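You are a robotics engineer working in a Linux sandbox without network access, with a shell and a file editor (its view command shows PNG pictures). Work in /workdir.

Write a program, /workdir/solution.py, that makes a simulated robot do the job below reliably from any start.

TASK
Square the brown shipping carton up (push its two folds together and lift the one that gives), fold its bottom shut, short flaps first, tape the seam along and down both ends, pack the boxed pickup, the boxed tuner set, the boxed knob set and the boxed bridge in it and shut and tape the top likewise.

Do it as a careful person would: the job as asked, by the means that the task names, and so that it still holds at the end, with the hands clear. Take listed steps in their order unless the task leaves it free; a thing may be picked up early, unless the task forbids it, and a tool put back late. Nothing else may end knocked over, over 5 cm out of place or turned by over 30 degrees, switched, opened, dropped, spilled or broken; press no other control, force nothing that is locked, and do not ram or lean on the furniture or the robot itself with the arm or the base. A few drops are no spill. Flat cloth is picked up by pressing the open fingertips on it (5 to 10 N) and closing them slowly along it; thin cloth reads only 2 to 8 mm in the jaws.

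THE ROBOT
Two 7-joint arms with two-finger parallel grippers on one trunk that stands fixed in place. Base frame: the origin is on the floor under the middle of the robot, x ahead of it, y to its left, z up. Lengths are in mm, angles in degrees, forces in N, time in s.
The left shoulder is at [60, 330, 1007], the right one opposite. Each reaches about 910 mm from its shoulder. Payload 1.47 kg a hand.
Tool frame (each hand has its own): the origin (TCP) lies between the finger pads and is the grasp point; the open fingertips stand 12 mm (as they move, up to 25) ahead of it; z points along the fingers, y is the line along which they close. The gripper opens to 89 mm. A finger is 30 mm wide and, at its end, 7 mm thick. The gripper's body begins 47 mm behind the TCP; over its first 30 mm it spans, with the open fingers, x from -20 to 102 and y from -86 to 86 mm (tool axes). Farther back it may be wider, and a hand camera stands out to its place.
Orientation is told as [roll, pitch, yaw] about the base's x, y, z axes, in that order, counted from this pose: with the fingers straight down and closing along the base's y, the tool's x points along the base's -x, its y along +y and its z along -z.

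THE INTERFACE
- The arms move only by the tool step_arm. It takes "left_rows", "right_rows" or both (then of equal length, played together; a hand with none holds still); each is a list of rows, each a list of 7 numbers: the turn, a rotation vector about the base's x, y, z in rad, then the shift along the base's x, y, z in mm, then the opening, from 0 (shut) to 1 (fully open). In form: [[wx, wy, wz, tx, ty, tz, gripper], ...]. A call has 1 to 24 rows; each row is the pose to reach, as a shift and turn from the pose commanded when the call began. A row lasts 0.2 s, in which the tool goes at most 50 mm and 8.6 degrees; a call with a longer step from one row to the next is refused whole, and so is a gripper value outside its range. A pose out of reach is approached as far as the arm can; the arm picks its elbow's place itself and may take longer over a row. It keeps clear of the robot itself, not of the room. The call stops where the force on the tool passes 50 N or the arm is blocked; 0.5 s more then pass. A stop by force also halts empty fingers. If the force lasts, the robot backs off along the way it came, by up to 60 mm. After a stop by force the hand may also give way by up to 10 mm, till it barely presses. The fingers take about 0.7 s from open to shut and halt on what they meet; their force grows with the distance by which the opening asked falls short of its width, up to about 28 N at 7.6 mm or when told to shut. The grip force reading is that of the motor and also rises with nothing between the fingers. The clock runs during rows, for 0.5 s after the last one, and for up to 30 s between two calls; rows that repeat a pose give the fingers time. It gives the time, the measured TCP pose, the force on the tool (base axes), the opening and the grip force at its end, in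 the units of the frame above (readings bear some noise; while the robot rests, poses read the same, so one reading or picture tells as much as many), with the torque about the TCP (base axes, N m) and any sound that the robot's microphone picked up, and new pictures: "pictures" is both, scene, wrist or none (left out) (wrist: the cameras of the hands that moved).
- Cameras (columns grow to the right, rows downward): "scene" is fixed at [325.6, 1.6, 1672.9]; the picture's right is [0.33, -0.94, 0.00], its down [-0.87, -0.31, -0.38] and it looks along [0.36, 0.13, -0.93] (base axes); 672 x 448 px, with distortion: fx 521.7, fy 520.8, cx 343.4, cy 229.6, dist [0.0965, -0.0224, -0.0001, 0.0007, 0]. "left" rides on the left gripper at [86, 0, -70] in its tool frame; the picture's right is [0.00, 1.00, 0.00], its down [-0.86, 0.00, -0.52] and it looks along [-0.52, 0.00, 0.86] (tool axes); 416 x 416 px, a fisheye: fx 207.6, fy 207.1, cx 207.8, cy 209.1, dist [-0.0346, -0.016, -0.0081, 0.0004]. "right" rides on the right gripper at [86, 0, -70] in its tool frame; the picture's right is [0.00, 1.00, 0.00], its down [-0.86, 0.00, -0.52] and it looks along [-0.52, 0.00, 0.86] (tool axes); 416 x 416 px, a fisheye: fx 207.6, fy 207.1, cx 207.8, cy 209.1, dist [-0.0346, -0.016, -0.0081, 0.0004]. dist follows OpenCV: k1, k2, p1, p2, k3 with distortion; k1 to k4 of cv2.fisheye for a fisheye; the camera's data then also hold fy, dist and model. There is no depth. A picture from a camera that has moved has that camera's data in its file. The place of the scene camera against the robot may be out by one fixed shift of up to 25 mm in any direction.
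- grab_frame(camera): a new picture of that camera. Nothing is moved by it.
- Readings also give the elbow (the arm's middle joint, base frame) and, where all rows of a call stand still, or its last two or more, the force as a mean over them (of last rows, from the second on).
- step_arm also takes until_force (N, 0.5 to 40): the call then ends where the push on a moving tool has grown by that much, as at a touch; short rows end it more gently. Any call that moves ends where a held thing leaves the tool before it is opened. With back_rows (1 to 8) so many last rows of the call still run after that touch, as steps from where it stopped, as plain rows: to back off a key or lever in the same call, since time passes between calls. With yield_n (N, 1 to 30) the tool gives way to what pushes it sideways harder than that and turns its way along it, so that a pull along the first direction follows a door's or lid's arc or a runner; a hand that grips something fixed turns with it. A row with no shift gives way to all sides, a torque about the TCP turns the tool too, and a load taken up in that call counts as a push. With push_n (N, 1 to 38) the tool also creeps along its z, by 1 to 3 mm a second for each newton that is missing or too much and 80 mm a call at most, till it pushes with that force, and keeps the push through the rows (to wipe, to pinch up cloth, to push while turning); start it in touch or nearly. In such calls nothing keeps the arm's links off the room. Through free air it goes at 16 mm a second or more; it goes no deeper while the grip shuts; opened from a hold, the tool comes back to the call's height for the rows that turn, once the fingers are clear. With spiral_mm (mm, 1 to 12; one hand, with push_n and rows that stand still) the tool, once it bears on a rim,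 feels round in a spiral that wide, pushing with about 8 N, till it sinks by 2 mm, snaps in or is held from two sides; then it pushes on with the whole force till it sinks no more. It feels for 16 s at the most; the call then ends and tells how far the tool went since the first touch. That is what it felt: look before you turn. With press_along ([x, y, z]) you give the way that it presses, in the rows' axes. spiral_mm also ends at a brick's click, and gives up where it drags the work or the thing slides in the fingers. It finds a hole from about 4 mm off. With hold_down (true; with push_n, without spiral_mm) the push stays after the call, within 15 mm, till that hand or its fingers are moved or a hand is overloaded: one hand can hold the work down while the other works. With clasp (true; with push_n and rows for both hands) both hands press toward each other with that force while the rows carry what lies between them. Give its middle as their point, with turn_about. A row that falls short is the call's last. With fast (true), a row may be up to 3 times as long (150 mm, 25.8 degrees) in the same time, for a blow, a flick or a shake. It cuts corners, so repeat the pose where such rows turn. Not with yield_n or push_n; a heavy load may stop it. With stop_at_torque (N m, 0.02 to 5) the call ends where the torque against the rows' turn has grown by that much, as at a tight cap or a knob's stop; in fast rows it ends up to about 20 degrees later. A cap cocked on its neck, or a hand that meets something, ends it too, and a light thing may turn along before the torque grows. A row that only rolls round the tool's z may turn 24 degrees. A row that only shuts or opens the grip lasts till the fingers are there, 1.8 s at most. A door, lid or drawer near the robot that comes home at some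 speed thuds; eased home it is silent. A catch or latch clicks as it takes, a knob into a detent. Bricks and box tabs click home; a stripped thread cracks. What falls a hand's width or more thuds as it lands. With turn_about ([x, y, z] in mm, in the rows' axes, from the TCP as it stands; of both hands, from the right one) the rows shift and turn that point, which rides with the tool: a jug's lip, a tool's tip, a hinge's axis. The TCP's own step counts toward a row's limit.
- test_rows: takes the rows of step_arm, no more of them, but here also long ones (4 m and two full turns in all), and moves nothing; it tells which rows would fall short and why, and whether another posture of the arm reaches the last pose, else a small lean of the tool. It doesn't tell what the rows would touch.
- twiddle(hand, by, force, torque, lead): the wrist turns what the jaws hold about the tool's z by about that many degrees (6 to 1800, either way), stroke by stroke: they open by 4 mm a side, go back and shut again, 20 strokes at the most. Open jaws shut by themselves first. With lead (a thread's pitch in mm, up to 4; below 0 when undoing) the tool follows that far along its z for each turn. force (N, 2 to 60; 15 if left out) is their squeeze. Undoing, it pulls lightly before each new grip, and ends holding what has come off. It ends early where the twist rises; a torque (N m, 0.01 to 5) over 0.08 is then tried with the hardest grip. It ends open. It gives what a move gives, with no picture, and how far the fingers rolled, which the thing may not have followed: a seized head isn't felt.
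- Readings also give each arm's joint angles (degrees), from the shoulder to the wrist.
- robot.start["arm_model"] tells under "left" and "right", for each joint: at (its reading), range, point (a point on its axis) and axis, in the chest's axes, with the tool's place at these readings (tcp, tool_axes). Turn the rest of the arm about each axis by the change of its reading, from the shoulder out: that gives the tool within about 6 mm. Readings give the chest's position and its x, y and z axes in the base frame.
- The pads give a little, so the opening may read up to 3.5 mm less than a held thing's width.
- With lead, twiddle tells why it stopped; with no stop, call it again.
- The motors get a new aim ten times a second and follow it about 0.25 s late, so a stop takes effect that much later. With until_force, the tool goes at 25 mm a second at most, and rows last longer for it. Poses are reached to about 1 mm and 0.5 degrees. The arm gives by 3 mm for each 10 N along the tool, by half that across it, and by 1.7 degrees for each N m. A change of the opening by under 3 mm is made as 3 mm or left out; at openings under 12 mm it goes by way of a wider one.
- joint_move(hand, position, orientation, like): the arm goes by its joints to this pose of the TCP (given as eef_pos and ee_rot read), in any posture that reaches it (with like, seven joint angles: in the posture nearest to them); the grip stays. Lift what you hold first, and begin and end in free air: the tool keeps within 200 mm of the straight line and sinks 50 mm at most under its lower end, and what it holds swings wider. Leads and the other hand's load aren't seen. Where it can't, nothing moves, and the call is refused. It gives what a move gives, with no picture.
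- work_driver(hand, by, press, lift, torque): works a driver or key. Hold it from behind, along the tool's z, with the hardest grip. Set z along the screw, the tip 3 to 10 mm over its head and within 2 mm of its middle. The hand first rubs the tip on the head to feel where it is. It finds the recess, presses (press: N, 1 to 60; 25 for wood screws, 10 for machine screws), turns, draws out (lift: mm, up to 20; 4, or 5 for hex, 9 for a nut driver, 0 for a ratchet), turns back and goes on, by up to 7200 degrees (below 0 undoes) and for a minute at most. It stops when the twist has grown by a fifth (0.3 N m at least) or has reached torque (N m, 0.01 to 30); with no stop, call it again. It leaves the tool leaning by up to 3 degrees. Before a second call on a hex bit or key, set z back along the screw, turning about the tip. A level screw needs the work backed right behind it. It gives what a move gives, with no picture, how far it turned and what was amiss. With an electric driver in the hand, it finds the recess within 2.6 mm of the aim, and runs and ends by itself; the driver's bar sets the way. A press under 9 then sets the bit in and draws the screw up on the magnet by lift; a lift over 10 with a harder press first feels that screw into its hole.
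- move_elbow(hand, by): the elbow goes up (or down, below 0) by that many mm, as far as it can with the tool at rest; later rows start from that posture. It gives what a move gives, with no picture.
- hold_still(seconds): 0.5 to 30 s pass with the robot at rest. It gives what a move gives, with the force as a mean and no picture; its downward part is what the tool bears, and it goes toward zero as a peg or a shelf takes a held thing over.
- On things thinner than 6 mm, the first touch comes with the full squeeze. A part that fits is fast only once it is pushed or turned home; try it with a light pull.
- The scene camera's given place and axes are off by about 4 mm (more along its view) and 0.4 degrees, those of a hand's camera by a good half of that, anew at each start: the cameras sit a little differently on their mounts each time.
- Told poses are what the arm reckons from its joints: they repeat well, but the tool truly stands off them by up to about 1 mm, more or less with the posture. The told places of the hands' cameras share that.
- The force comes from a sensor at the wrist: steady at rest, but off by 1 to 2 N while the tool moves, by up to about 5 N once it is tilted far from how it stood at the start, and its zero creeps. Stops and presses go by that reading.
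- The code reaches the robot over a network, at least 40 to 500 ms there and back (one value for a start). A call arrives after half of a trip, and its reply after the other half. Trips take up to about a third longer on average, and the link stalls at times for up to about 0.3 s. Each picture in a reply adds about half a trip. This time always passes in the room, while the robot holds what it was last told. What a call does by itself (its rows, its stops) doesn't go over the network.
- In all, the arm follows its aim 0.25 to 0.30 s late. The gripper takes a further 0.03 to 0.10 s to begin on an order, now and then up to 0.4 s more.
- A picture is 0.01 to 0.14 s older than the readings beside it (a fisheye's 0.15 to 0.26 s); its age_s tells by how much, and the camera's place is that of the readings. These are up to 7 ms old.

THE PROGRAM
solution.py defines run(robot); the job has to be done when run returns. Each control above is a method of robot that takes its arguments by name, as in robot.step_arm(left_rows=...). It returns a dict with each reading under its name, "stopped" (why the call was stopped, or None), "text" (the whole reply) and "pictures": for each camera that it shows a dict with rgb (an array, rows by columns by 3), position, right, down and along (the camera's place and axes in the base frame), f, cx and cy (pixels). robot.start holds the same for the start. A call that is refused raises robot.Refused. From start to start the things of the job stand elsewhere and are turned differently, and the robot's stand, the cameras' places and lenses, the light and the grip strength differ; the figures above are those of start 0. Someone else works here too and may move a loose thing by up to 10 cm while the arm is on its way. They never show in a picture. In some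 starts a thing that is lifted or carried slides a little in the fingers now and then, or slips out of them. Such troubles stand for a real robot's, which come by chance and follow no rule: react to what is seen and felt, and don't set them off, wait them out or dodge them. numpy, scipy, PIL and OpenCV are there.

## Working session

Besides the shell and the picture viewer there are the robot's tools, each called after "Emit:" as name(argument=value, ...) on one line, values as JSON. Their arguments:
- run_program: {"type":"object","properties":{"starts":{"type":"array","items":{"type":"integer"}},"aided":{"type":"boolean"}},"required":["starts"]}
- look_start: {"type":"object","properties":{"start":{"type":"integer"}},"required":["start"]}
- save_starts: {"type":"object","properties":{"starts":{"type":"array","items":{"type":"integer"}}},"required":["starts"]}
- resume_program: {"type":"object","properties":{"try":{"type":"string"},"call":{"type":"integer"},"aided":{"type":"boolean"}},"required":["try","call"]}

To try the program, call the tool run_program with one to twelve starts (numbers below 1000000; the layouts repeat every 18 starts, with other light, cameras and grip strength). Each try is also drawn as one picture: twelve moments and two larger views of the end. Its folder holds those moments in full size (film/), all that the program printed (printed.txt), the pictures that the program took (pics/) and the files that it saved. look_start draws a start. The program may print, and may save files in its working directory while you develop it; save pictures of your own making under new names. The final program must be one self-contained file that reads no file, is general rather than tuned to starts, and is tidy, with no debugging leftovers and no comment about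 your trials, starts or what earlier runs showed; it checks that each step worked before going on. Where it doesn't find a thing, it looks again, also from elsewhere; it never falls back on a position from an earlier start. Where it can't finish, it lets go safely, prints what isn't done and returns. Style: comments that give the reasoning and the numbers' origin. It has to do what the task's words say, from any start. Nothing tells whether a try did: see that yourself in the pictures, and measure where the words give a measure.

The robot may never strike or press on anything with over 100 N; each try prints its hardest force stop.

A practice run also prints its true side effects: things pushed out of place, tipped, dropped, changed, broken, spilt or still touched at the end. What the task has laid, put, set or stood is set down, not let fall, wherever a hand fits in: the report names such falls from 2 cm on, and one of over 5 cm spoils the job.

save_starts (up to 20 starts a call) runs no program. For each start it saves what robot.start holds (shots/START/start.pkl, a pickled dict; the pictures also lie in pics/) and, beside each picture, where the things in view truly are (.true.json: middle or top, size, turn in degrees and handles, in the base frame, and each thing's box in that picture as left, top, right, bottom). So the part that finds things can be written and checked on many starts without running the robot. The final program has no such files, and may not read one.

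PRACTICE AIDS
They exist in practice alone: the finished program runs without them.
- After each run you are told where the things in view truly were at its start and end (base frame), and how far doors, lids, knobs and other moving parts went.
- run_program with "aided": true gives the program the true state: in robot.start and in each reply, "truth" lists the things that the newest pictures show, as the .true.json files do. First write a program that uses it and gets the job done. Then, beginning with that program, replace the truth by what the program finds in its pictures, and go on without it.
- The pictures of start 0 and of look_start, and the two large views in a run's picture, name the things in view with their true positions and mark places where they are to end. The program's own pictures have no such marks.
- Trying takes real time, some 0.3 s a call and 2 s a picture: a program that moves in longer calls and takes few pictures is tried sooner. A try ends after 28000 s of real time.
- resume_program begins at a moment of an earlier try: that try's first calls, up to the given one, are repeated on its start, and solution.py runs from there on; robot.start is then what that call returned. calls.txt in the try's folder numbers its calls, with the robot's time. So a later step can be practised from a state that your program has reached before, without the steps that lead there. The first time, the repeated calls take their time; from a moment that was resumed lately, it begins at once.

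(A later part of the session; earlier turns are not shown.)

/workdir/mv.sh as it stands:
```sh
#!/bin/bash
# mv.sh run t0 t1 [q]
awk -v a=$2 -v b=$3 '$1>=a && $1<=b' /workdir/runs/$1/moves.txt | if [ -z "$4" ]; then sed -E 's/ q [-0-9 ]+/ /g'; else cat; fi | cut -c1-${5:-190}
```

```bash
cd /workdir && cat src/p1b_find.py; head -14 runs/055_start116/dev.txt | cut -c1-170; ls runs/055_start116/pics | head -30; ls tmp/*.py | tr '\n' ' '
```

```text
# ------------------------------------------------------------------ finding things

REACHED = (180, -560), (1000, 480)      # corners of the area that the arms reach, with a margin
MAT_DEEP, MAT_WIDE = 225.0, 325.0       # half sizes
FLAPS = {'far': X, 'near': -X, 'left': Y, 'right': -Y}      # the way out through each flap's wall
# How far the upper flaps stand bent in: at first, with the short ones creased, with all creased, and taped.
OPEN, HALF_FOLDED, FOLDED, SHUT = (dict(zip(FLAPS, (short, short, long, long)))
                                   for short, long in ((0, 0), (60, 0), (88, 48), (90, 90)))
TAPE_HALF = 24.0


def around(place, radius):
    return place.c[:2] - radius, place.c[:2] + radius


def best_of(fits, least):
    """The thing of the best (thing, score), or None if that score is under `least`."""
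    thing, score = max(fits, key=lambda found: found[1], default=(None, 0))
    return thing if score > least else None


def mat_colour(view):
    """The grey mat shows a camera's colour cast: it is the coolest of the large areas before the robot."""
    colours = Plan([view], ((380, -250), (780, 200)), TABLE).colours.reshape(-1, 3)
    colours = colours[np.isfinite(colours[:, 0])]
    return np.median(colours[np.abs(colours[:, 1] - np.percentile(colours[:, 1], 20)) < 0.1], axis=0)


def find_mat(views):
    plan = Plan(views, REACHED, TABLE)
    return best_of(plan.match_block(ramp(-plan.warm, -0.28, -0.12), 2 * MAT_DEEP, 2 * MAT_WIDE, [0]), 0.15)


def find_leaflet(views, mat):
    """The middle of the line where the white leaflet stands behind the mat."""
    plans = [Plan([view], (mat.at(100, -400)[:2], mat.at(390, 450)[:2]), TABLE) for view in views]
    # Glare is white too, but not from every side.
    white = np.fmin.reduce([ramp(plan.bright - plan.warm, 0.15, 0.4) for plan in plans]) - 0.5
    return best_of(plans[0].match(lambda e, u: [(white, (np.abs(u) < 200) & (np.abs(e - 12 * s) < 12), s) for s in (1, -1)],
                                  205, range(-20, 21, 2)), 0.5)


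def flat_strokes():
    """The upper layer of the flat carton, its short panel towards +u: outline and slots.

    The long panel lies level, 12 mm up; the short one slopes down from it to 7.
    """
    def at(e, u):
        return e, u, float(np.interp(u, [30, FLAT_WIDE], [12, 7]))

    edges = [(at(-50, u), at(50, u)) for u in (-FLAT_WIDE, FLAT_WIDE)]
    for s in (1, -1):
        for reach, near, far in ((FLAT_DEEP, -176, 27), (FLAT_DEEP - 2, 32, 176)):
            corners = [at(s * 51, near), at(s * reach, near), at(s * reach, far), at(s * 51, far)]
            edges += zip(corners, corners[1:])
    return np.vstack([line(*edge) for edge in edges])


def find_flat(views, area, last=None):
    """The flat carton, with u towards its short upper panel."""
    plan = Plan(views, area, TABLE + 10)
    blocks = plan.match_block(ramp(plan.warm, 0.12, 0.28), 2 * FLAT_DEEP, 2 * FLAT_WIDE, range(-90, 90, 4), 2)
    guesses = [Place(*rough.c[:2], TABLE, wrap(rough.yaw + half)) for rough, _ in blocks for half in (0, 180)]
    return best_of((fit_place(views, flat_strokes(), guess, 12, 4) for guess in guesses + [last] if guess), 0.36)


def flap_panel(name, angle, up=1):
    """A flap of the standing carton, bent in by `angle`; `up` is -1 for those underneath."""
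    out = FLAPS[name]
    hinge, rise, long, half = ((SHORT_HINGE, SHORT_RISE, SHORT_FLAP, 72) if out[0]
                               else (LONG_HINGE, LONG_RISE, LONG_FLAP, 102))
    along = half * np.cross(Z, out)
    return hinge * out + up * rise * Z - along, 2 * along, long * (up * cos(angle) * Z - sin(angle) * out)


def carton_panels(carton, angles):
    """Walls and flaps of the standing carton, with the upper flaps at these angles."""
    walls = faces(2 * np.array([HALF_LONG, HALF_WIDE, HALF_HIGH + 1]))[:4]
    under = [flap_panel(name, 0, -1) for name in FLAPS if carton.c[2] > UPRIGHT + 1]
    return walls + under + [flap_panel(name, angle) for name, angle in angles.items()]


def find_carton(views, last, states):
    """(place, state) of the standing carton, its flaps being about as in one of these states.

    Shifted along a wall, half of the edges still match. So it is not only sought
    near its last place but also, more coarsely, as far as someone may have moved it.
    """
    fits = []
    for state in states:
        panels = carton_panels(last, state)
        rough, _ = fit_place(views, borders(panels, 45), last, 110, 16, panels, step=9)
        for guess in (last, rough) if rough.off(last) > 10 else (last,):
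            place, score = fit_place(views, borders(panels), guess, 16, 6, panels)
            fits.append(((place, state), score))
    return best_of(fits, 0.28)


def flap_angle(views, carton, angles, name):
    """How far a flap is bent in: where every view shows its free edges, and board within them."""
    others = placed(carton_panels(carton, {k: a for k, a in angles.items() if k != name}), carton.c, carton.R)
    tried = np.arange(-16, 100, 2)
    panels = placed([flap_panel(name, angle) for angle in tried], carton.c, carton.R)
    edges = np.array([np.vstack([line(c + up, c + up + along, 12), line(c + 0.3 * up, c + up, 10),
                                 line(c + along + 0.3 * up, c + along + up, 10)]) for c, along, up in panels])
    face = np.array([np.vstack([line(c + k * up, c + k * up + along, 12) for k in (0.6, 0.85)]) for c, along, up in panels])
    scores = 1.0
    for view in views:
        bright, warm, _ = np.moveaxis(view.colour(face[:, :, 1]), -1, 0)
        scores *= np.where(view.sees(edges, others), view.contrast(edges, 1.5), 0.3).mean(axis=1)
        scores *= np.where(view.sees(face, others), ramp(warm, 0.1, 0.25) * ramp(bright, -1.5, -1.2), 1).mean(axis=1)
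    # Edges behind the carton can line up by chance, so a surprise has to be clearly better.
    return int(tried[np.argmax(np.nan_to_num(scores) ** (1 / len(views)) + 0.06 * (np.abs(tried - angles[name]) < 15))])


def tape_shows(views, start, end, across):
    """Whether both edges of a strip of tape run all the way from `start` to `end`, within 10 mm."""
    edges = np.array([[line(start, end, 16) + (off + s * TAPE_HALF) * across for s in (1, -1)] for off in range(-10, 11)])
    # Glare or a finger may spoil one view or one edge, but hardly all at the same place.
    contrasts = np.nan_to_num([view.contrast(edges, 1.5) for view in views])
    return contrasts[:, contrasts.mean(axis=(0, 2, 3)).argmax()].max(axis=(0, 1)).min() > 0.25


def gun_strokes():
    """The lying gun (u is the roll's side): rim of the roll, ring round its red hub, roller and handle."""
    return np.vstack([roll_strokes(16) + HUB * (1, -1, -1), circle(ROLLER * (1, -1, 0) + 27 * Z, ROLLER_RADIUS, 6),
                      *(line((HANDLE_END + 6, u, 8), (18, u, 8), 10) for u in (-HANDLE_HALF, HANDLE_HALF))])


def roll_strokes(count):
    return np.vstack([circle(np.zeros(3), radius, count) for radius in (36, 38, ROLL_RADIUS - 0.5)])


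def find_gun(views, area, last=None):
    plan = Plan(views, area, TABLE + 48)
    red = ramp(-plan.green, 0.08, 0.2)

    def terms(e, u):
        hub = np.hypot(e - ROLL[0], u + ROLL[1])
        handle = np.maximum(np.abs(e + 47) - 65, np.abs(u) - HANDLE_HALF)
        return [(red, (hub < 35) | (handle < 0), 1), (red, (np.abs(hub - 46) < 7) | (np.abs(handle - 12) < 6), -1)]

    guesses = [rough.raised(TABLE + GUN_HALF) for rough, _ in plan.match(terms, 150, range(-180, 180, 5))]
    return best_of((fit_place(views, gun_strokes(), guess, 9, 6, step=3) for guess in guesses + [last] if guess), 0.58)


def box_strokes(size, printed):
    """A box's edges and, on its printed top, the white stripe and the round logo."""
    long, wide, high = size
    strokes = [borders(faces(size)[:4], 12)]
    if printed:
        strokes += [line((-long / 2, wide / 4, high / 2), (long / 2, wide / 4, high / 2), 12),
                    circle((0.32 * wide - long / 2, -wide / 8, high / 2), wide / 4, 10)]
    return np.vstack(strokes)


def ink(colours, name):
    """1 where colours (against the mat's) are those of this box, -1 where they are another's."""
    bright, warm, green = np.moveaxis(colours, -1, 0)
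    inks = {'pickup': ramp(-warm, 0.2, 0.4), 'tuner set': ramp(-green, 0.08, 0.2),
            'knob set': ramp(green - 0.3 * np.abs(warm), 0.06, 0.16)}
    black = ramp(-bright, 0, 0.3) * ramp(-warm, -0.3, -0.1)        # shadows are dark too, but warm
    own, others = inks.pop(name, black), np.max([*inks.values()], axis=0)
    return own * (1 - others) - others


def fit_box(views, rough, far, turned):
    """(box, score) near a rough guess. Edges count most, since glare can wash the colour out."""
    place, score = fit_place(views, box_strokes(rough.size, rough.printed), rough, far, turned, faces(rough.size), 2.5)
    long, wide, high = rough.size
    top = np.array([place.at(e * long, u * wide, high / 2) for e in np.linspace(-0.15, 0.4, 8) for u in (-0.3, -0.15, 0, 0.15)])
    dyed = np.nan_to_num([ink(view.colour(top), rough.name) for view in views]).mean(axis=1)
    return rough.at_place(place), score + 0.1 * dyed[np.abs(dyed).argmax()]


def find_box(views, area, name, gun, last=None, tumbled=False, least=0.55):
    """A box that lies with its printed top up or, if it may have tumbled, on any long face."""
    long, wide, high = BOXES[name][0]

    def terms(e, u):
        top = (np.abs(e) < long / 2) & (np.abs(u) < wide / 2)
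        logo = np.hypot(e - 0.32 * wide + long / 2, u + wide / 8) < wide / 4
        return [(light, top & (u > wide / 4), 0.3), (light, logo, 0.3),
                (ink(plan.colours, name) - 0.6 * light, top & (u < wide / 4) & ~logo, 1)]

    plan = Plan(views, area, TABLE + high)
    light = np.tanh((plan.bright - ndimage.gaussian_filter(np.nan_to_num(plan.bright), 5)) / 0.25)
    guesses = [Box(name, (long, wide, high), True, place.raised(TABLE + high / 2))
               for place, _ in plan.match(terms, 57, range(-180, 180, 12), 5)]
    for size in ((long, wide, high), (long, high, wide)) if tumbled else ():
        plan = Plan(views, area, TABLE + size[2])
        guesses += [Box(name, size, False, place.raised(TABLE + size[2] / 2))
                    for place, _ in plan.match_block(ink(plan.colours, name), *size[:2], range(0, 180, 12), 3)]
    # The gun's red roll and round hub look much like a box's print.
    guesses = [guess for guess in guesses if not gun or norm((guess.c - gun.at(ROLL[0], -ROLL[1]))[:2]) > ROLL_RADIUS + 15]
    return best_of((fit_box(views, guess, 10, 12) for guess in guesses + [last] if guess), least)


def hand_strokes():
    """The open fingers' outline and the double rim of the gripper's body, in the tool frame."""
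    edges = []
    for s in (1, -1):
        edges += [line((-12.9, s * 44.4, -20), (-12.9, s * 44.4, 6), 7), line((-10, s * 44.4, 10.1), (10, s * 44.4, 10.1), 7),
                  line((14, s * 46, 12.3), (14, s * 50, 12.3)), line((14, s * 53.2, 7), (14, s * 54.5, -12), 7)]
        edges += [line((33, 0, z), (33, s * 30, z - 0.7), 15) for z in (-50.1, -51.5)]
    return np.vstack(edges)


class Eyes:
    """The two hand cameras. They come much closer to the work than the scene camera does."""

    def __init__(self, robot, arms):
        self.robot, self.arms = robot, arms
        self.mount = dict.fromkeys(HANDS, np.zeros(3))      # a camera's true place against its told one, in the tool frame
        self.cast = dict.fromkeys(HANDS, 0.0)

    def picture(self, hand):
        reply = self.robot.grab_frame(camera=hand)
        self.arms.now = {**self.arms.now, **reply}
        return reply['pictures'][hand]

    def view(self, hand, hide=(), picture=None):
        picture = picture or self.picture(hand)
        own = self.arms.pose(hand)
        hidden = [*hand_parts(own), hand_outline(self.arms.pose(OTHER[hand])), *hide]
        return View(picture, hidden, own.R @ self.mount[hand], self.cast[hand])

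    def views(self, hide=()):
        return [self.view(hand, hide) for hand in HANDS]

    def calibrate(self, hand):
        """Each camera sits a few mm off its told place; where its own open fingers appear shows by how much."""
        picture = self.picture(hand)
        pose = self.arms.pose(hand)
        seen, score = fit([View(picture)], hand_strokes(), pose, (9, 9, 9, 0, 0, 0), step=1.5)
        if score < 0.5:
            raise Trouble('the %s camera does not show its fingers' % hand)
        self.mount[hand], self.cast[hand] = (pose.p - seen.p) @ pose.R, 0.0
        self.cast[hand] = mat_colour(self.view(hand, picture=picture))

    def gun_seat(self, last):
        """The gun's pose in the right tool frame, from its roll just under the camera, or None.

        It slides along its handle and swings about the pads far more easily than it shifts
        across them, and the picture hardly tells a swing from that shift; so the shift is sought last.
        """
        picture = self.picture('right')
        hand = self.arms.pose('right')
        views = [View(picture, hand_parts(hand), hand.R @ self.mount['right'])]
        seat = (hand.p + hand.R @ last.p, hand.R @ last.R)
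        rough = best_of((fit(views, roll_strokes(24) + HUB, (seat[0] + slid * seat[1][:, 0], seat[1]), (9, 2, 0, 0, 14, 0), step=2)
                         for slid in (0, -15, 15, 30, 45, 60)), 0.42)
        if not rough:
            return None
        hub, _ = fit(views, roll_strokes(24), (rough.p + rough.R @ HUB, rough.R), (1, 1, 1, 0, 1, 0), step=1)
        return Pose((hub.p - hub.R @ HUB - hand.p) @ hand.R, hand.R.T @ hub.R)
14 wake.survey.spot gun  (521, -302) turned 0 [0.72] err +0.0 -2.6 +0.2 t0.5
14 wake.survey.spot box pickup (607, 270) turned 169 [0.71, 0.57, 0.43] err -0.1 +0.1 +1.2 t0.6
14 wake.survey.spot box tuner set (743, 178) turned 94 [0.76, 0.5, 0.44] err +1.9 +2.1 -2.2 t0.5
14 wake.survey.spot box knob set (794, -131) turned 64 [0.69, 0.66, 0.51] err +115.9 +62.4 -172.7 t0.5
14 wake.survey.spot box bridge (799, -126) turned 61 [0.73, 0.43, 0.39] err -2.1 -2.0 -1.7 t0.6
14 wake.survey.spot flat  (564, -7) turned -0 [0.5, 0.38, 0.35] err -1.2 -2.5 -0.1 t0.6
== square the carton up 13.6
20 _ach.square.approach.spot flat  (565, -8) turned 0 [0.45, 0.45, 0.31] err +0.1 -3.5 +0.2 t0.5
32 _ach.square.survey.spot gun  (521, -302) turned 0 [0.73, 0.72] err +0.0 -2.6 +0.4 t0.5
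32 _ach.square.survey.spot box pickup (607, 270) turned 168 [0.7, 0.7, 0.58] err -0.5 +0.4 +0.4 t0.7
32 _ach.square.survey.spot box tuner set (743, 177) turned 93 [0.75, 0.75, 0.47] err +1.2 +1.8 -3.4 t0.5
32 _ach.square.survey.spot box knob set (794, -132) turned 61 [0.69, 0.68, 0.65] err +116.8 +63.1 -176.1 t0.5
32 _ach.square.survey.spot box bridge (800, -126) turned 60 [0.75, 0.74, 0.48] err -2.2 -2.9 -3.0 t0.5
32 _ach.square.survey.spot flat  (543, 1) turned -9 [0.48, 0.37, 0.35] err -0.1 -2.8 -0.2 t0.6
000_left.json
000_left.png
000_right.json
000_right.png
000_scene.json
000_scene.png
006_left.json
006_left.png
007_right.json
007_right.png
009_left.json
009_left.png
010_right.json
010_right.png
013_left.json
013_left.png
014_right.json
014_right.png
025_left.json
025_left.png
026_right.json
026_right.png
029_left.json
029_left.png
030_right.json
030_right.png
059_left.json
059_left.png
060_right.json
060_right.png
tmp/drysrc.py tmp/e50.py tmp/e51.py tmp/e52.py tmp/e53.py tmp/e54.py tmp/e55.py tmp/e56.py tmp/ed.py tmp/ed1.py tmp/ed2.py tmp/ed3.py tmp/ed4.py tmp/ed5.py tmp/ends.py tmp/rip.py tmp/sq.py tmp/t1.py tmp/t10.py tmp/t11.py tmp/t12.py tmp/t13.py tmp/t14.py tmp/t15.py tmp/t16.py tmp/t17.py tmp/t18.py tmp/t19.py tmp/t2.py tmp/t20.py tmp/t21.py tmp/t22.py tmp/t3.py tmp/t30.py tmp/t4.py tmp/t40.py tmp/t41.py tmp/t42.py tmp/t5.py tmp/t50.py tmp/t51.py tmp/t52.py tmp/t53.py tmp/t6.py tmp/t7.py tmp/t8.py tmp/t9.py tmp/x1.py 
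```

```bash
cd /workdir && cat src/p1a_fit.py; cat views.py
```

```text
# ------------------------------------------------------------------ pictures

class View:
    """A picture from a hand's fisheye camera.

    `hidden` holds groups of points; what lies behind any group reads NaN.
    """

    def __init__(self, picture, hidden=(), shift=0.0, cast=0.0):
        self.at = np.array(picture['position'], float) + shift
        self.R = np.column_stack([picture[axis] for axis in ('right', 'down', 'along')])
        self.focal = np.array([picture['f'], picture['fy']])
        self.middle = np.array([picture['cx'], picture['cy']])
        self.dist = [*picture['dist'][::-1], 1.0]
        # Brightness, warmth and greenness. As logarithms, light and shade change only the first.
        red, green, blue = np.log(np.asarray(picture['rgb'], np.float32) + 10).transpose(2, 0, 1)
        self.colours = np.dstack([(red + green + blue) / 3, red - blue, green - (red + blue) / 2]) - np.float32(cast)
        self.layers = {}
        free = cv2.circle(np.zeros(red.shape, np.uint8), tuple(map(int, self.middle)), len(red) // 2, 1, -1)
        for points in hidden:
            cv2.fillConvexPoly(free, cv2.convexHull(self.pixels(points).astype(np.int32)), 0)
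        self.hidden = cv2.erode(free, np.ones((5, 5), np.uint8)) == 0

    def pixels(self, points):
        local = (points - self.at) @ self.R
        off_axis = np.hypot(local[..., 0], local[..., 1]) + 1e-9
        angle = np.minimum(np.arctan2(off_axis, local[..., 2]), 1.45)     # the lens's formula turns back beyond
        return local[..., :2] * (angle * np.polyval(self.dist, angle ** 2) / off_axis)[..., None] * self.focal + self.middle

    def read(self, pixels, blur=0.7):
        if blur not in self.layers:
            self.layers[blur] = cv2.GaussianBlur(self.colours, (0, 0), blur)
            self.layers[blur][self.hidden] = np.nan
        table = np.ascontiguousarray(pixels, np.float32).reshape(len(pixels), -1, 2)
        colours = cv2.remap(self.layers[blur], table, None, cv2.INTER_LINEAR, borderValue=(np.nan,) * 3)
        return colours.reshape(*pixels.shape[:-1], 3)

    def colour(self, points):
        return self.read(self.pixels(points))

    def contrast(self, strokes, step):
        """How clear an edge lies under each stroke (three points in a line), from 0 to 1.

        The picture is blurred to about `step` mm. Differences are averaged along a
        stroke with their sign, so that an edge counts and clutter cancels.
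        """
        size = step * self.focal[0] / norm(strokes.reshape(-1, 3).mean(axis=0) - self.at)
        blur = 3.0 if size > 5 else 1.5 if size > 2.2 else 0.7
        pixels = self.pixels(strokes)
        along = pixels[..., 2:, :] - pixels[..., :1, :]
        across = along[..., ::-1] * (1, -1) * (blur + 0.6) / (np.linalg.norm(along, axis=-1, keepdims=True) + 1e-6)
        change = (self.read(pixels + across, blur) - self.read(pixels - across, blur)).mean(axis=-2)
        strength = np.linalg.norm(change * (1, 1.5, 2.5), axis=-1)
        return strength / (strength + 0.3)

    def sees(self, strokes, panels=()):
        """Which strokes are in the picture and not behind a panel (a corner and two sides)."""
        shape, strokes = strokes.shape[:-2], strokes.reshape(-1, 3, 3)
        points = strokes[:, 1]
        seen = np.isfinite(self.colour(strokes)).all(axis=(1, 2))
        for corner, a, b in panels:
            start, way = (np.linalg.solve(np.column_stack([a, b, unit(np.cross(a, b))]), v.T)
                          for v in ((points - corner), (self.at - points)))
            share = -start[2] / (way[2] + 1e-9)
            hit = start[:2] + share * way[:2]
            seen &= ~((np.abs(start[2]) > 2.5) & (share > 0) & (share < 1) & (np.abs(hit - 0.5) < 0.49).all(axis=0))
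        return seen.reshape(shape)


def hand_parts(pose):
    """Points on the parts of a hand that its own camera sees."""
    w = pose.grip * JAWS / 2
    blocks = [((-30, -56, -100), (30, 56, -48))]
    for side in (1, -1):
        blocks += [((-15, side * w, -20), (15, side * (w + 11), tip_length(pose.grip))),
                   ((-10, side * w, -60), (10, side * (38 + w), -22))]
    return [pose.p + np.array(list(itertools.product(*np.linspace(*block, 5).T))) @ pose.R.T for block in blocks]


def line(a, b, length=18):
    """Strokes along a straight edge."""
    count = max(1, round(norm(np.subtract(b, a)) / length))
    return np.linspace(a, b, 6 * count + 1)[1::2].reshape(count, 3, 3)


def circle(middle, radius, count=16):
    """Strokes round a circle in the x-y plane."""
    angles = np.linspace(0, 2 * math.pi, 3 * count, endpoint=False)
    return (middle + radius * np.column_stack([np.cos(angles), np.sin(angles), 0 * angles])).reshape(count, 3, 3)


def borders(panels, length=18):
    return np.vstack([line(*ends, length) for corner, a, b in panels
                      for ends in ((corner, corner + a), (corner, corner + b),
                                   (corner + a, corner + a + b), (corner + b, corner + a + b))])


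def faces(size):
    """The panels of a block round the origin."""
    sides = np.diag(np.array(size, float))
    return [(-sides.sum(axis=0) / 2 + far * sides[k], sides[k - 1], sides[k - 2]) for k in range(3) for far in (0, 1)]


def placed(panels, origin, R):
    return [(origin + R @ corner, R @ a, R @ b) for corner, a, b in panels]


def carried(strokes, frame, changes):
    """Strokes given in a frame (origin, axes), for each of several shifts and turns in its own axes."""
    turns = frame[1] @ Rotation.from_rotvec(np.radians(changes[:, 3:6])).as_matrix()
    moved = (strokes.reshape(-1, 3) @ turns.transpose(0, 2, 1)).reshape(-1, *strokes.shape)
    return moved + (frame[0] + changes[:, :3] @ frame[1].T)[:, None, None]


def fit(views, strokes, frame, reach, panels=(), step=4.0):
    """The frame near `frame` in which the model's strokes lie best on edges, and how well (0 to 1).

    `reach` bounds the three shifts and the three turns. All of it is searched in
    steps of `step` mm; then the steps are halved round the best few, down to 0.3 mm.
    """
    origin, R = frame[:2]
    seen = [(view, strokes[view.sees(origin + strokes @ R.T, placed(panels, origin, R))]) for view in views]
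    seen = [(view, own) for view, own in seen if len(own)]
    count = sum(len(own) for _, own in seen)
    if count < 6:
        return Pose(origin, R), 0.0
    arm = np.sqrt((strokes ** 2).sum(axis=2).mean())
    steps = step * np.repeat([1, math.degrees(1 / arm)], 3) * (np.array(reach) > 0)
    changes = np.array(list(itertools.product(*(s * np.arange(-round(r / s), round(r / s) + 1) if r else [0]
                                                for r, s in zip(reach, steps)))), float)
    neighbours = np.array(list(itertools.product(*((-1, 0, 1) if r else (0,) for r in reach))))
    while True:
        # A stroke that moves out of sight counts as much as one on no edge at all.
        scores = np.concatenate([sum(np.nan_to_num(view.contrast(carried(own, frame, part), step), nan=0.15).sum(axis=1)
                                     for view, own in seen) / count
                                 for part in np.array_split(changes, len(changes) // 1000 + 1)])
        best = changes[np.argsort(-scores)[:16 if step > 2 else 4]]
        if step < 0.45:
            turned = Rotation.from_rotvec(np.radians(best[0, 3:])).as_matrix()
            return Pose(origin + R @ best[0, :3], R @ turned), float(scores.max())
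        step, steps = step / 2, steps / 2
        changes = np.unique((best[:, None] + neighbours * steps).reshape(-1, 6).round(6), axis=0)


def fit_place(views, strokes, place, far, turned, panels=(), step=4.0):
    """As `fit`, for a thing that stands on the table."""
    pose, score = fit(views, strokes, (place.c, place.R), (far, far, 0, 0, 0, turned), panels, step)
    return Place(*pose.p, place.yaw + wrap(bearing(pose.R[:, 0]) - place.yaw)), score


def ramp(values, low, high):
    return np.clip((values - low) / (high - low), 0, 1)


class Plan:
    """What views show of an area (its corners) on the level z, as if seen from straight above."""
    CELL = 3.0

    def __init__(self, views, area, z):
        self.points = self.grid(*area) + z * Z
        colours = np.array([view.colour(self.points) for view in views])
        # Where views overlap, the one that sees the plane most finely counts most.
        weights = np.array([((view.at[2] - z) / np.linalg.norm(self.points - view.at, axis=2) ** 3) ** 2
                            for view in views])[..., None] * np.isfinite(colours)
        self.colours = np.nansum(colours * weights, axis=0) / np.where(weights.any(axis=0), weights.sum(axis=0), np.nan)
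        self.bright, self.warm, self.green = np.moveaxis(self.colours, -1, 0)

    def grid(self, low, high):
        xs, ys = (np.arange(a, b + 1, self.CELL) for a, b in zip(low, high))
        return np.stack(np.broadcast_arrays(xs[:, None], ys, 0), axis=2)

    def match(self, terms, radius, yaws, count=1):
        """The best few (place, score) for a shape.

        `terms(e, u)` lists (layer, region, weight): the layer's mean over that region
        of the shape counts so much. What no view shows counts as 0.
        """
        scores, half = [], self.CELL * math.ceil(radius / self.CELL)
        for yaw in yaws:
            e, u, _ = np.moveaxis(self.grid((-half, -half), (half, half)) @ turn(Z, yaw), -1, 0)
            scores.append(sum(cv2.filter2D(np.float32(np.nan_to_num(layer)), -1, np.float32(weight * region / region.sum()),
                                           borderType=cv2.BORDER_CONSTANT) for layer, region, weight in terms(e, u)))
        best, turned = np.max(scores, axis=0), np.argmax(scores, axis=0)
        peaks = sorted(zip(*np.nonzero(best == ndimage.maximum_filter(best, 7))), key=lambda cell: -best[cell])
        return [(Place(*self.points[cell], yaws[turned[cell]]), float(best[cell])) for cell in peaks[:count]]

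    def match_block(self, layer, long, wide, yaws, count=1):
        """As `match`, for a rectangle at whose outline a layer steps from 1 down to 0."""
        def terms(e, u):
            out = np.maximum(np.abs(e) - long / 2, np.abs(u) - wide / 2)
            return [(layer - 0.5, np.abs(out + 8 * s) < 8, s) for s in (1, -1)]
        return self.match(terms, math.hypot(long, wide) / 2 + 24, yaws, count)
"""views(run) -> list of dicts: tag, cam, pic (camera dict), truth (by name), now"""
import json, glob, os, numpy as np, cam
def views(run):
    if not os.path.isdir(run): run=glob.glob(f'/workdir/runs/{run}*')[0]
    V=[json.loads(l) for l in open(run+'/views.jsonl')]
    P=sorted(glob.glob(run+'/pics/*.png')); P=P[len(P)-len(V):]
    for v,p in zip(V,P):
        assert v['cam'] in p,(v['cam'],p)
        v['path']=p; v['T']={t['name']:t for t in v['truth']}; v['run']=os.path.basename(run)
    return V
def pic(v): return cam.load(v['path'])
```

```bash
cd /workdir && cat > tmp/t60.py <<'EOF'
from PIL import Image
import sys
r=sys.argv[1]; fs=sys.argv[2:]
im=Image.new('RGB',(832*len(fs),832))
for i,f in enumerate(fs): im.paste(Image.open(f'runs/{r}/pics/{f}.png').resize((832,832),Image.LANCZOS),(832*i,0))
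im.save('tmp/a.png')
EOF
./py tmp/t60.py 055_start116 009_left 010_right; cat tmp/t52.py tmp/t51.py | head -80; ls shots | wc -l; ls shots | tr '\n' ' '; ls runs/*/views.jsonl | wc -l
```

```text
import types,sys,numpy as np
S=types.ModuleType('S')
exec(compile(''.join(open('src/'+f).read() for f in ['p0_head.py','p1a_fit.py','p1b_find.py','p2_plan.py','p3_steps.py']),'S','exec'),S.__dict__)
b=S.Bench(S.Place(615,-50,740,0),S.Place(859,-20,740,0)); b.gun=S.Place(521,-301,769,0)
b.boxes={n:S.Box(n,S.BOXES[n][0],True,S.Place(x,y,740+S.BOXES[n][0][2]/2,t)) for n,x,y,t in (('knob set',805,0,-123),('bridge',798,-123,63))}
for c in (S.Place(500,70,S.UPRIGHT,-6),S.Place(520,70,S.UPRIGHT,-6)):
  h,*ps=b.way_to('knob set',c)
  for p in ps: print(h,p.p.round(),round(np.degrees(np.arccos(-p.R[2,2]))),np.round(S.posture(h,p)),round(S.stretch(h,p)),round(S.strain(h,p)),round(b.hand_room(p,c,'knob set')))
from ev import *
import warnings; warnings.simplefilter('ignore')
seen=set()
for run in [r for r in RUNS if int(r.split("/")[-1][:3]) in (44,46,51)][::-1]:
    try: G=groups(run,'wake.survey')
    except AssertionError: continue
    if not G: continue
    k=run.split('_')[-1]
    if k in seen: continue
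    seen.add(k)
    ws=[view(v) for v in G[0][1]]
    mat=S.find_mat(ws)
    T={}
    for v in views(run): T={**v['T'],**T}
    t=T.get('carton leaflet')
    if not t: continue
    tp=t and S.Place(*(np.array(t['centre'])-95*(S.turn(S.Z,t['yaw']+90)@S.X)),t['yaw']+90)
    area=((mat.c[0] + 60, mat.c[1] - 400), (mat.c[0] + 550, mat.c[1] + 450))
    ps=[S.Plan([w],area,S.TABLE) for w in ws]
    white=np.fmin(*[S.ramp(p.bright - p.warm, 0.15, 0.4) for p in ps])-0.5
    o=''
    for terms in (lambda e, u: [(white, (np.abs(u) < 200) & (np.abs(e - 12 * s) < 12), s) for s in (1, -1)],
                  lambda e, u: [(white, (np.abs(u) < 200) & (np.abs(e - 12) < 12), 1),(white, (np.abs(u) < 200) & (np.abs(e + 12) < 12), -.5),(white, (np.abs(u) < 200) & (np.abs(e + 60) < 40), -.5)],
                  lambda e, u: [(white, (np.abs(u) < 200) & (np.abs(e - 12) < 12), 1),(white, (np.abs(u) < 200) & (np.abs(e + 50) < 50), -1)]):
        new=ps[0].match(terms,225, range(-20, 21, 2),12)
        far=[s for p,s in new if abs((p.c-tp.c)@tp.e)>25]
        o+=' | %+.0f %+.0f %.2f false %s'%((new[0][0].c-tp.c)@tp.e,new[0][0].yaw-tp.yaw,new[0][1],far and round(far[0],2))
    print(k,round(tp.c[0]-mat.c[0]),o)
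18
0 1 10 11 12 13 14 15 16 17 2 3 4 5 6 7 8 9 91
```

View /workdir/tmp/a.png

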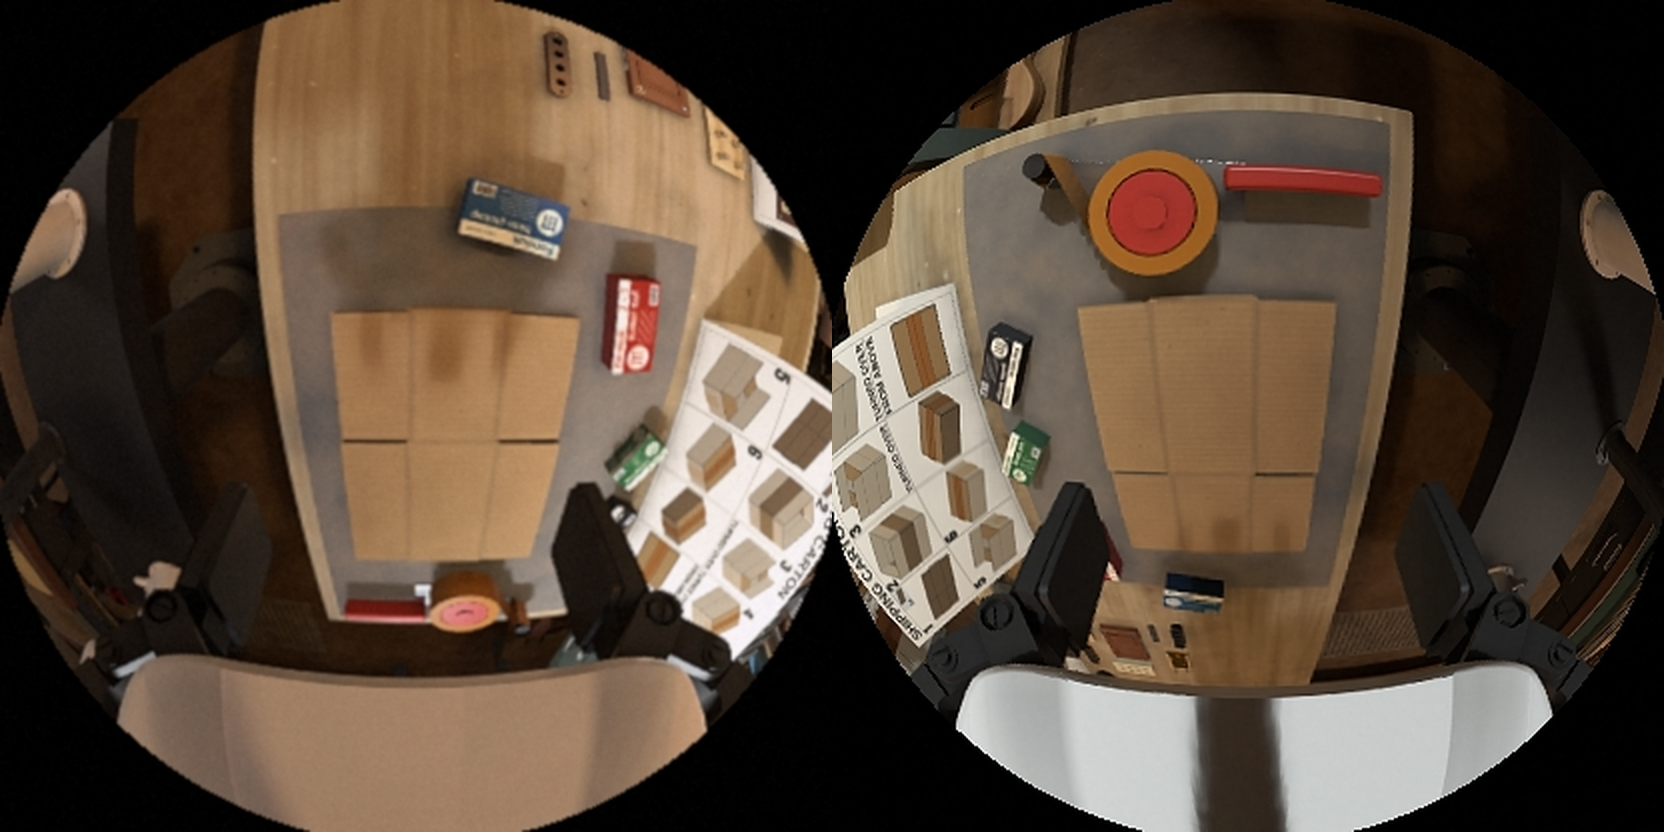

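```bash
cd /workdir && cat ev.py; cat tmp/t50.py; ls -d runs/*/views.jsonl | cut -d/ -f2 | cut -d_ -f1 | uniq -c; ./mv.sh 055_start115 385 470 | cut -c1-180; grep -n "knob" runs/055_start115/dev.txt | cut -c1-170
```

```text
"""dev harness for the eyes"""
import sys, glob, re, time, types, pickle, os, numpy as np, cv2
from scipy.spatial.transform import Rotation as Rot
import views as VW
from PIL import Image
from montage import montage
S=types.ModuleType('S')
exec(compile(''.join(open(f).read() for f in ['src/p0_head.py','src/p1a_fit.py']+[f for f in ['src/p1b_find.py'] if os.path.exists(f)]),'S','exec'),S.__dict__)
CN='brown shipping carton'; D=np.diag([-1.,1,-1])
RUNS=sorted(os.path.dirname(f) for f in glob.glob('/workdir/runs/*/views.jsonl'))
_c={}
def views(run):
    if run not in _c: _c[run]=VW.views(run)
    return _c[run]
def pose(v,h):
    n=v['now']; return S.Pose(np.array(n[h+'_eef_pos']),Rot.from_euler('xyz',n[h+'_ee_rot'],degrees=True).as_matrix()@D,n[h+'_grip_width']/89)
MOUNT={}; CAST={}
def tool(v):
    """tool pose from the told camera"""
    p=VW.pic(v); a=np.radians(31.2); MR=np.array([(0,1,0),(-np.cos(a),0,-np.sin(a)),(-np.sin(a),0,np.cos(a))]).T
    R=np.column_stack([p[k] for k in ('right','down','along')])@MR.T
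    return S.Pose(p['position']-R@(86,0,-70),R,v['now'][v['cam']+'_grip_width']/89)
def mount(v):
    k=v['run'],v['cam']
    if k not in MOUNT:
        v0=[x for x in views('/workdir/runs/'+v['run']) if x['cam']==v['cam'] and x['tag'] in ('flat','_ach.wake','wake')][0]; P=tool(v0)
        f,sc=S.fit([S.View(VW.pic(v0))],S.hand_strokes(),P,(9,9,9,0,0,0),step=1.5); MOUNT[k]=(P.p-f.p)@P.R
    return MOUNT[k]
def cast(v):
    k=v['run'],v['cam']
    if k not in CAST:
        v0=[x for x in views('/workdir/runs/'+v['run']) if x['cam']==v['cam'] and x['tag'] in ('flat','_ach.wake','wake')][0]
        CAST[k]=S.mat_colour(view(v0,raw=True)) if hasattr(S,'mat_colour') else 0.
    return CAST[k]
def view(v,raw=False,hide=()):
    p=VW.pic(v); h=v['cam']; o='left' if h=='right' else 'right'; P=tool(v)
    w=S.View(p,S.hand_parts(P)+[S.hand_outline(pose(v,o))]+list(hide),P.R@mount(v),0. if raw else cast(v)); w.rgb=p['rgb']; return w
def groups(run,pat):
    """consecutive wrist views with the same tag and time -> (tag, [v], truth)"""
    G=[]; T={}
    for v in views(run):
        T={**T,**v['T']}
        if v['cam']=='scene': continue
        if G and G[-1][0]==v['tag'] and G[-1][1][0]['now']['time']==v['now']['time'] and G[-1][1][-1]['cam']!=v['cam']: G[-1][1].append(v); G[-1][2]=T
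        else: G.append([v['tag'],[v],T])
    return [g for g in G if re.fullmatch(pat,g[0])]
def draw(w,*sets,scale=2,mask=False):
    im=w.rgb.copy()
    if mask: im[w.hidden]=im[w.hidden]//2+np.uint8((60,0,60))
    im=cv2.resize(im,None,fx=scale,fy=scale,interpolation=cv2.INTER_CUBIC)
    for st,col in zip(sets,((0,255,0),(0,255,255),(255,0,255))):
        for p in ((w.pixels(st.reshape(-1,3))+.5)*scale-.5): cv2.circle(im,(int(round(p[0])),int(round(p[1]))),1,col,-1)
    return Image.fromarray(im)
def true_flat(T):
    t=T[CN+' back wall']; v=-S.unit(t['axis']); c=np.array(t['centre'])+75*np.cross(S.Z,v); return S.Place(c[0],c[1],740,S.bearing(v))
def true_gun(T):
    t=T['red tape gun']; return S.Place(*(np.array(t['centre'])+S.turn(S.Z,t['yaw'])@(-42,-17,0))[:2],769,t['yaw'])
def true_box(T,n): t=T['boxed '+n]; return S.Place(*t['centre'],t['yaw'])
def true_carton(T):
    r=T[CN]; yaw=S.wrap(r['yaw'],180); P=S.Place(0,0,0,yaw); ins=np.array(T[CN+' inside']['top']); rc=np.array(r['centre'])
    W=[np.array(T[CN+' '+n+' wall']['centre']) for n in ('left','right','back') if CN+' '+n+' wall' in T]
    c=rc+76.5*np.sign((ins-rc)@P.u)*P.u
    b=T.get(CN+' back wall')
    if b and 150<np.linalg.norm(np.array(b['centre'])-rc)<156: c=(rc+b['centre'])/2
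    return S.Place(c[0],c[1],866 if rc[2]>830 else S.UPRIGHT,yaw)
def err(a,b,period=360):
    d=(a.c-b.c)@b.R; return np.array([d[0],d[1],S.wrap(a.yaw-b.yaw,period)])
def name(run): return os.path.basename(run).replace('_start','/')
def show(c):
    c=np.nan_to_num(c,nan=-2); b,wa,gr=c.transpose(2,0,1); G=b+2*gr/3; Rr=b-gr/3+wa/2; B=b-gr/3-wa/2
    return Image.fromarray(np.uint8(np.clip(np.exp(np.dstack([Rr,G,B]))*110-10,0,255)))
def patch(w,p,z,half=(50,70),px=0.8):
    U,E=np.meshgrid(np.arange(half[0],-half[0],-px),np.arange(half[1],-half[1],-px))
    return w.colour(p.c+np.dstack([E,U,0*E+z])@p.R.T)
def true_seat(v,T):
    t=T['red tape gun']; p,R=tool(v)[:2]
    C=R.T@(np.array(t['centre'])-p); H=R.T@(np.array(t['handles'][0])-p)
    d=np.degrees(np.arctan2((C-H)[2],(C-H)[0])); Rg=S.turn(S.Y,-d); return S.Pose(C-Rg@(42,C[1],0),Rg),d
def true_flaps(T,place):
    end='bottom' if place.c[2]>830 else 'top'; F={}
    for n in ('left','right','front','back'):
        t=T.get(f'{CN} {n} {end} flap')
        if t:
            d=(np.array(t['pivot'])-place.c)@place.R
            F[('far' if d[0]>0 else 'near') if abs(d[0])>abs(d[1]) else ('left' if d[1]>0 else 'right')]=t['now']
    return {k:F.get(k,np.nan) for k in S.FLAPS}
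def true_Box(T,n): return S.Box(n,S.BOXES[n][0],True,true_box(T,n))
class FakeArms:
    def __init__(s,v): s.v=v; s.now={}
    def pose(s,h): return tool(s.v) if h==s.v['cam'] else pose(s.v,h)
def eyes(v):
    e=S.Eyes(None,FakeArms(v)); e.picture=lambda h: VW.pic(v); e.mount[v['cam']]=mount(v); e.cast[v['cam']]=cast(v); return e
from ev import *
run='/workdir/runs/051_start8'
G=groups(run,'wake.survey')
ws=[view(v) for v in G[0][1]]
mat=S.find_mat(ws); print('mat',mat)
plan = S.Plan(ws, ((mat.c[0] + 100, mat.c[1] - 400), (mat.c[0] + 550, mat.c[1] + 450)), S.TABLE)
white = S.ramp(plan.bright - plan.warm, 0.15, 0.4)
print(plan.match(lambda e, u: [(white, (np.abs(u) < 200) & (np.abs(e - 12 * s) < 12), s) for s in (1, -1)],205, range(-20, 21, 2),4))
for g in G:
    if 'carton leaflet' in g[2]: print(g[2]['carton leaflet']); break
ims=[Image.fromarray(w.rgb) for w in ws]+[Image.fromarray(np.uint8(np.nan_to_num(white)*255)[::-1,::-1]).convert('RGB').resize((568,302))]
W=Image.new('RGB',(416*2+568,416))
x=0
for im in ims: W.paste(im,(x,0)); x+=im.width
W.save('tmp/a.png')
      1 033
      1 034
      1 035
      1 036
      1 037
      1 038
      4 039
     12 040
      6 041
      5 044
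      3 045
      8 046
      6 047
      4 048
      1 049
      4 050
      8 051
      8 053
      8 054
      8 055
386.0 set_box:1639 |r 547 36 789 F -0.2 -0.4 -1.4 w50/16 stopped in row 12 (right hand): the force on the tool changed by as much as
387.1 set_box:1645 |r 547 36 789 F 0.1 0.1 0.3 w53/0 
388.4 set_box:1646 |r 547 36 813 F 0.0 -0.2 0.0 w53/0 
389.4 set_box:1648 |r 547 36 813 F 0.1 0.2 0.3 w27/0 
392.3 set_box:1652 |r 531 37 999 F -0.2 -0.5 -0.1 w27/0 
398.8 fetch:1991 |r 765 -143 1000 F 0.1 0.3 0.2 w0/22 
400.8 approach:1806 |r 775 -141 891 F 0.0 0.2 0.0 w0/22 
403.2 approach:1806 |r 775 -140 832 F 0.0 0.0 0.2 w0/23 
405.1 let_go:1734 |r 768 -142 855 F -0.2 -0.2 0.0 w0/22 
407.1 rise:1744 |r 768 -141 958 F -0.1 0.0 0.3 w0/22 
411.1 travel:1750 |l 520 200 1060 F -0.5 -0.2 0.1 w89/0 |r 520 -200 1059 F 0.3 0.1 0.4 w89/0 
414.4 park:1975 |l 465 275 1023 F 0.4 -0.9 -0.2 w89/0 
419.0 fetch:1991 |r 816 -58 999 F -0.2 -0.2 0.0 w0/22 
420.4 approach:1806 |r 815 -58 889 F 0.1 -0.4 -0.1 w0/22 
422.1 approach:1806 |r 816 -58 833 F -0.1 -0.3 0.1 w0/21 
423.3 fetch:1994 |r 812 -57 827 F -0.1 0.2 0.6 w0/22 
425.4 slide_box:1573 |r 812 -57 799 F 0.6 0.2 2.4 w0/22 
426.2 slide_box:1574 |r 812 -57 799 F -2.2 -0.7 5.7 w0/22 
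428.9 slide_box:1575 |r 704 -98 799 F 1.7 0.5 4.8 w0/22 
430.8 slide_box:1576 |r 702 -99 999 F 0.3 0.1 0.1 w0/22 
440.6 travel:1750 |l 520 200 1060 F -0.5 -0.5 0.2 w89/0 |r 520 -200 1060 F 0.3 -0.1 -0.4 w89/0 
443.8 park:1975 |l 465 276 1023 F 0.1 -1.5 -0.2 w89/0 
445.8 fetch:1991 |r 686 -126 999 F -0.2 -0.2 -0.3 w65/0 
447.2 approach:1806 |r 710 -118 889 F -0.4 0.0 -0.2 w65/0 
448.9 approach:1806 |r 710 -118 811 F -0.2 0.1 0.0 w65/0 
450.1 fetch:1994 |r 710 -116 806 F 0.1 0.1 0.2 w65/0 
452.0 grasp_box:1585 |r 710 -116 778 F -0.1 0.1 0.5 w65/0 
453.8 grasp_box:1587 |r 710 -116 778 F 0.4 0.0 0.5 w44/16 
456.5 grasp_box:1593 |r 686 -124 999 F 0.0 -0.1 -1.1 w44/16 
462.2 stow:2009 |r 583 -16 1000 F 0.2 0.2 -0.2 w44/16 
465.3 stow:2009 |r 531 37 1000 F 0.1 0.0 -0.3 w44/16 
467.3 set_box:1636 |r 533 38 968 F 0.3 -0.1 -0.5 w44/16 
4:14 wake.survey.spot box knob set (781, -138) turned 72 [0.77, 0.62, 0.56] err -0.4 -2.5 -0.5 t0.5
12:34 _ach.square.survey.spot box knob set (781, -138) turned 72 [0.77, 0.77, 0.61] err -0.7 -2.5 -1.0 t0.5
63:== pack the knob set 392.3
64:401 _ach.pack.fetch.approach.spot box knob set (778, -137) turned 72 [0.62, 0.6, 0.36] err +0.0 +1.3 -1.5 t0.2
65:403 _ach.pack.fetch.approach.spot box knob set (826, -52) turned 72 [0.71, 0.31, 0.22] err +1.3 +0.3 -0.5 t0.2
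66:!!! Trying to pack the knob set: the knob set is no longer where it was.
68:411 _ach.survey.spot box knob set (829, -53) turned 71 [0.74, 0.74, 0.6] err +0.9 -2.9 -2.4 t0.5
70:420 _ach.pack.fetch.approach.spot box knob set (825, -53) turned 72 [0.66, 0.29, 0.28] err +0.1 +0.9 -1.0 t0.2
71:422 _ach.pack.fetch.approach.spot box knob set (825, -52) turned 72 [0.71, 0.29, 0.27] err +0.4 +0.9 -1.0 t0.2
72:431 _ach.pack.fetch.spot box knob set (778, -262) turned 0 [0.63, 0.44, 0.35] err -141.5 -110.2 -72.0 t0.3
73:!!! Trying to pack the knob set: no hand gets at it.
75:441 _ach.survey.spot box knob set (717, -97) turned 72 [0.73, 0.63, 0.61] err -3.5 -1.3 +0.0 t0.5
77:447 _ach.pack.fetch.approach.spot box knob set (717, -95) turned 72 [0.7, 0.7, 0.34] err -2.2 -0.3 +0.5 t0.2
78:449 _ach.pack.fetch.approach.spot box knob set (717, -94) turned 72 [0.72, 0.72, 0.35] err -1.3 -0.3 +0.0 t0.2
81:   packed knob set [0.8, 0.69] ('-1.1 -1.3 -1.0', 796.0, 0)
```

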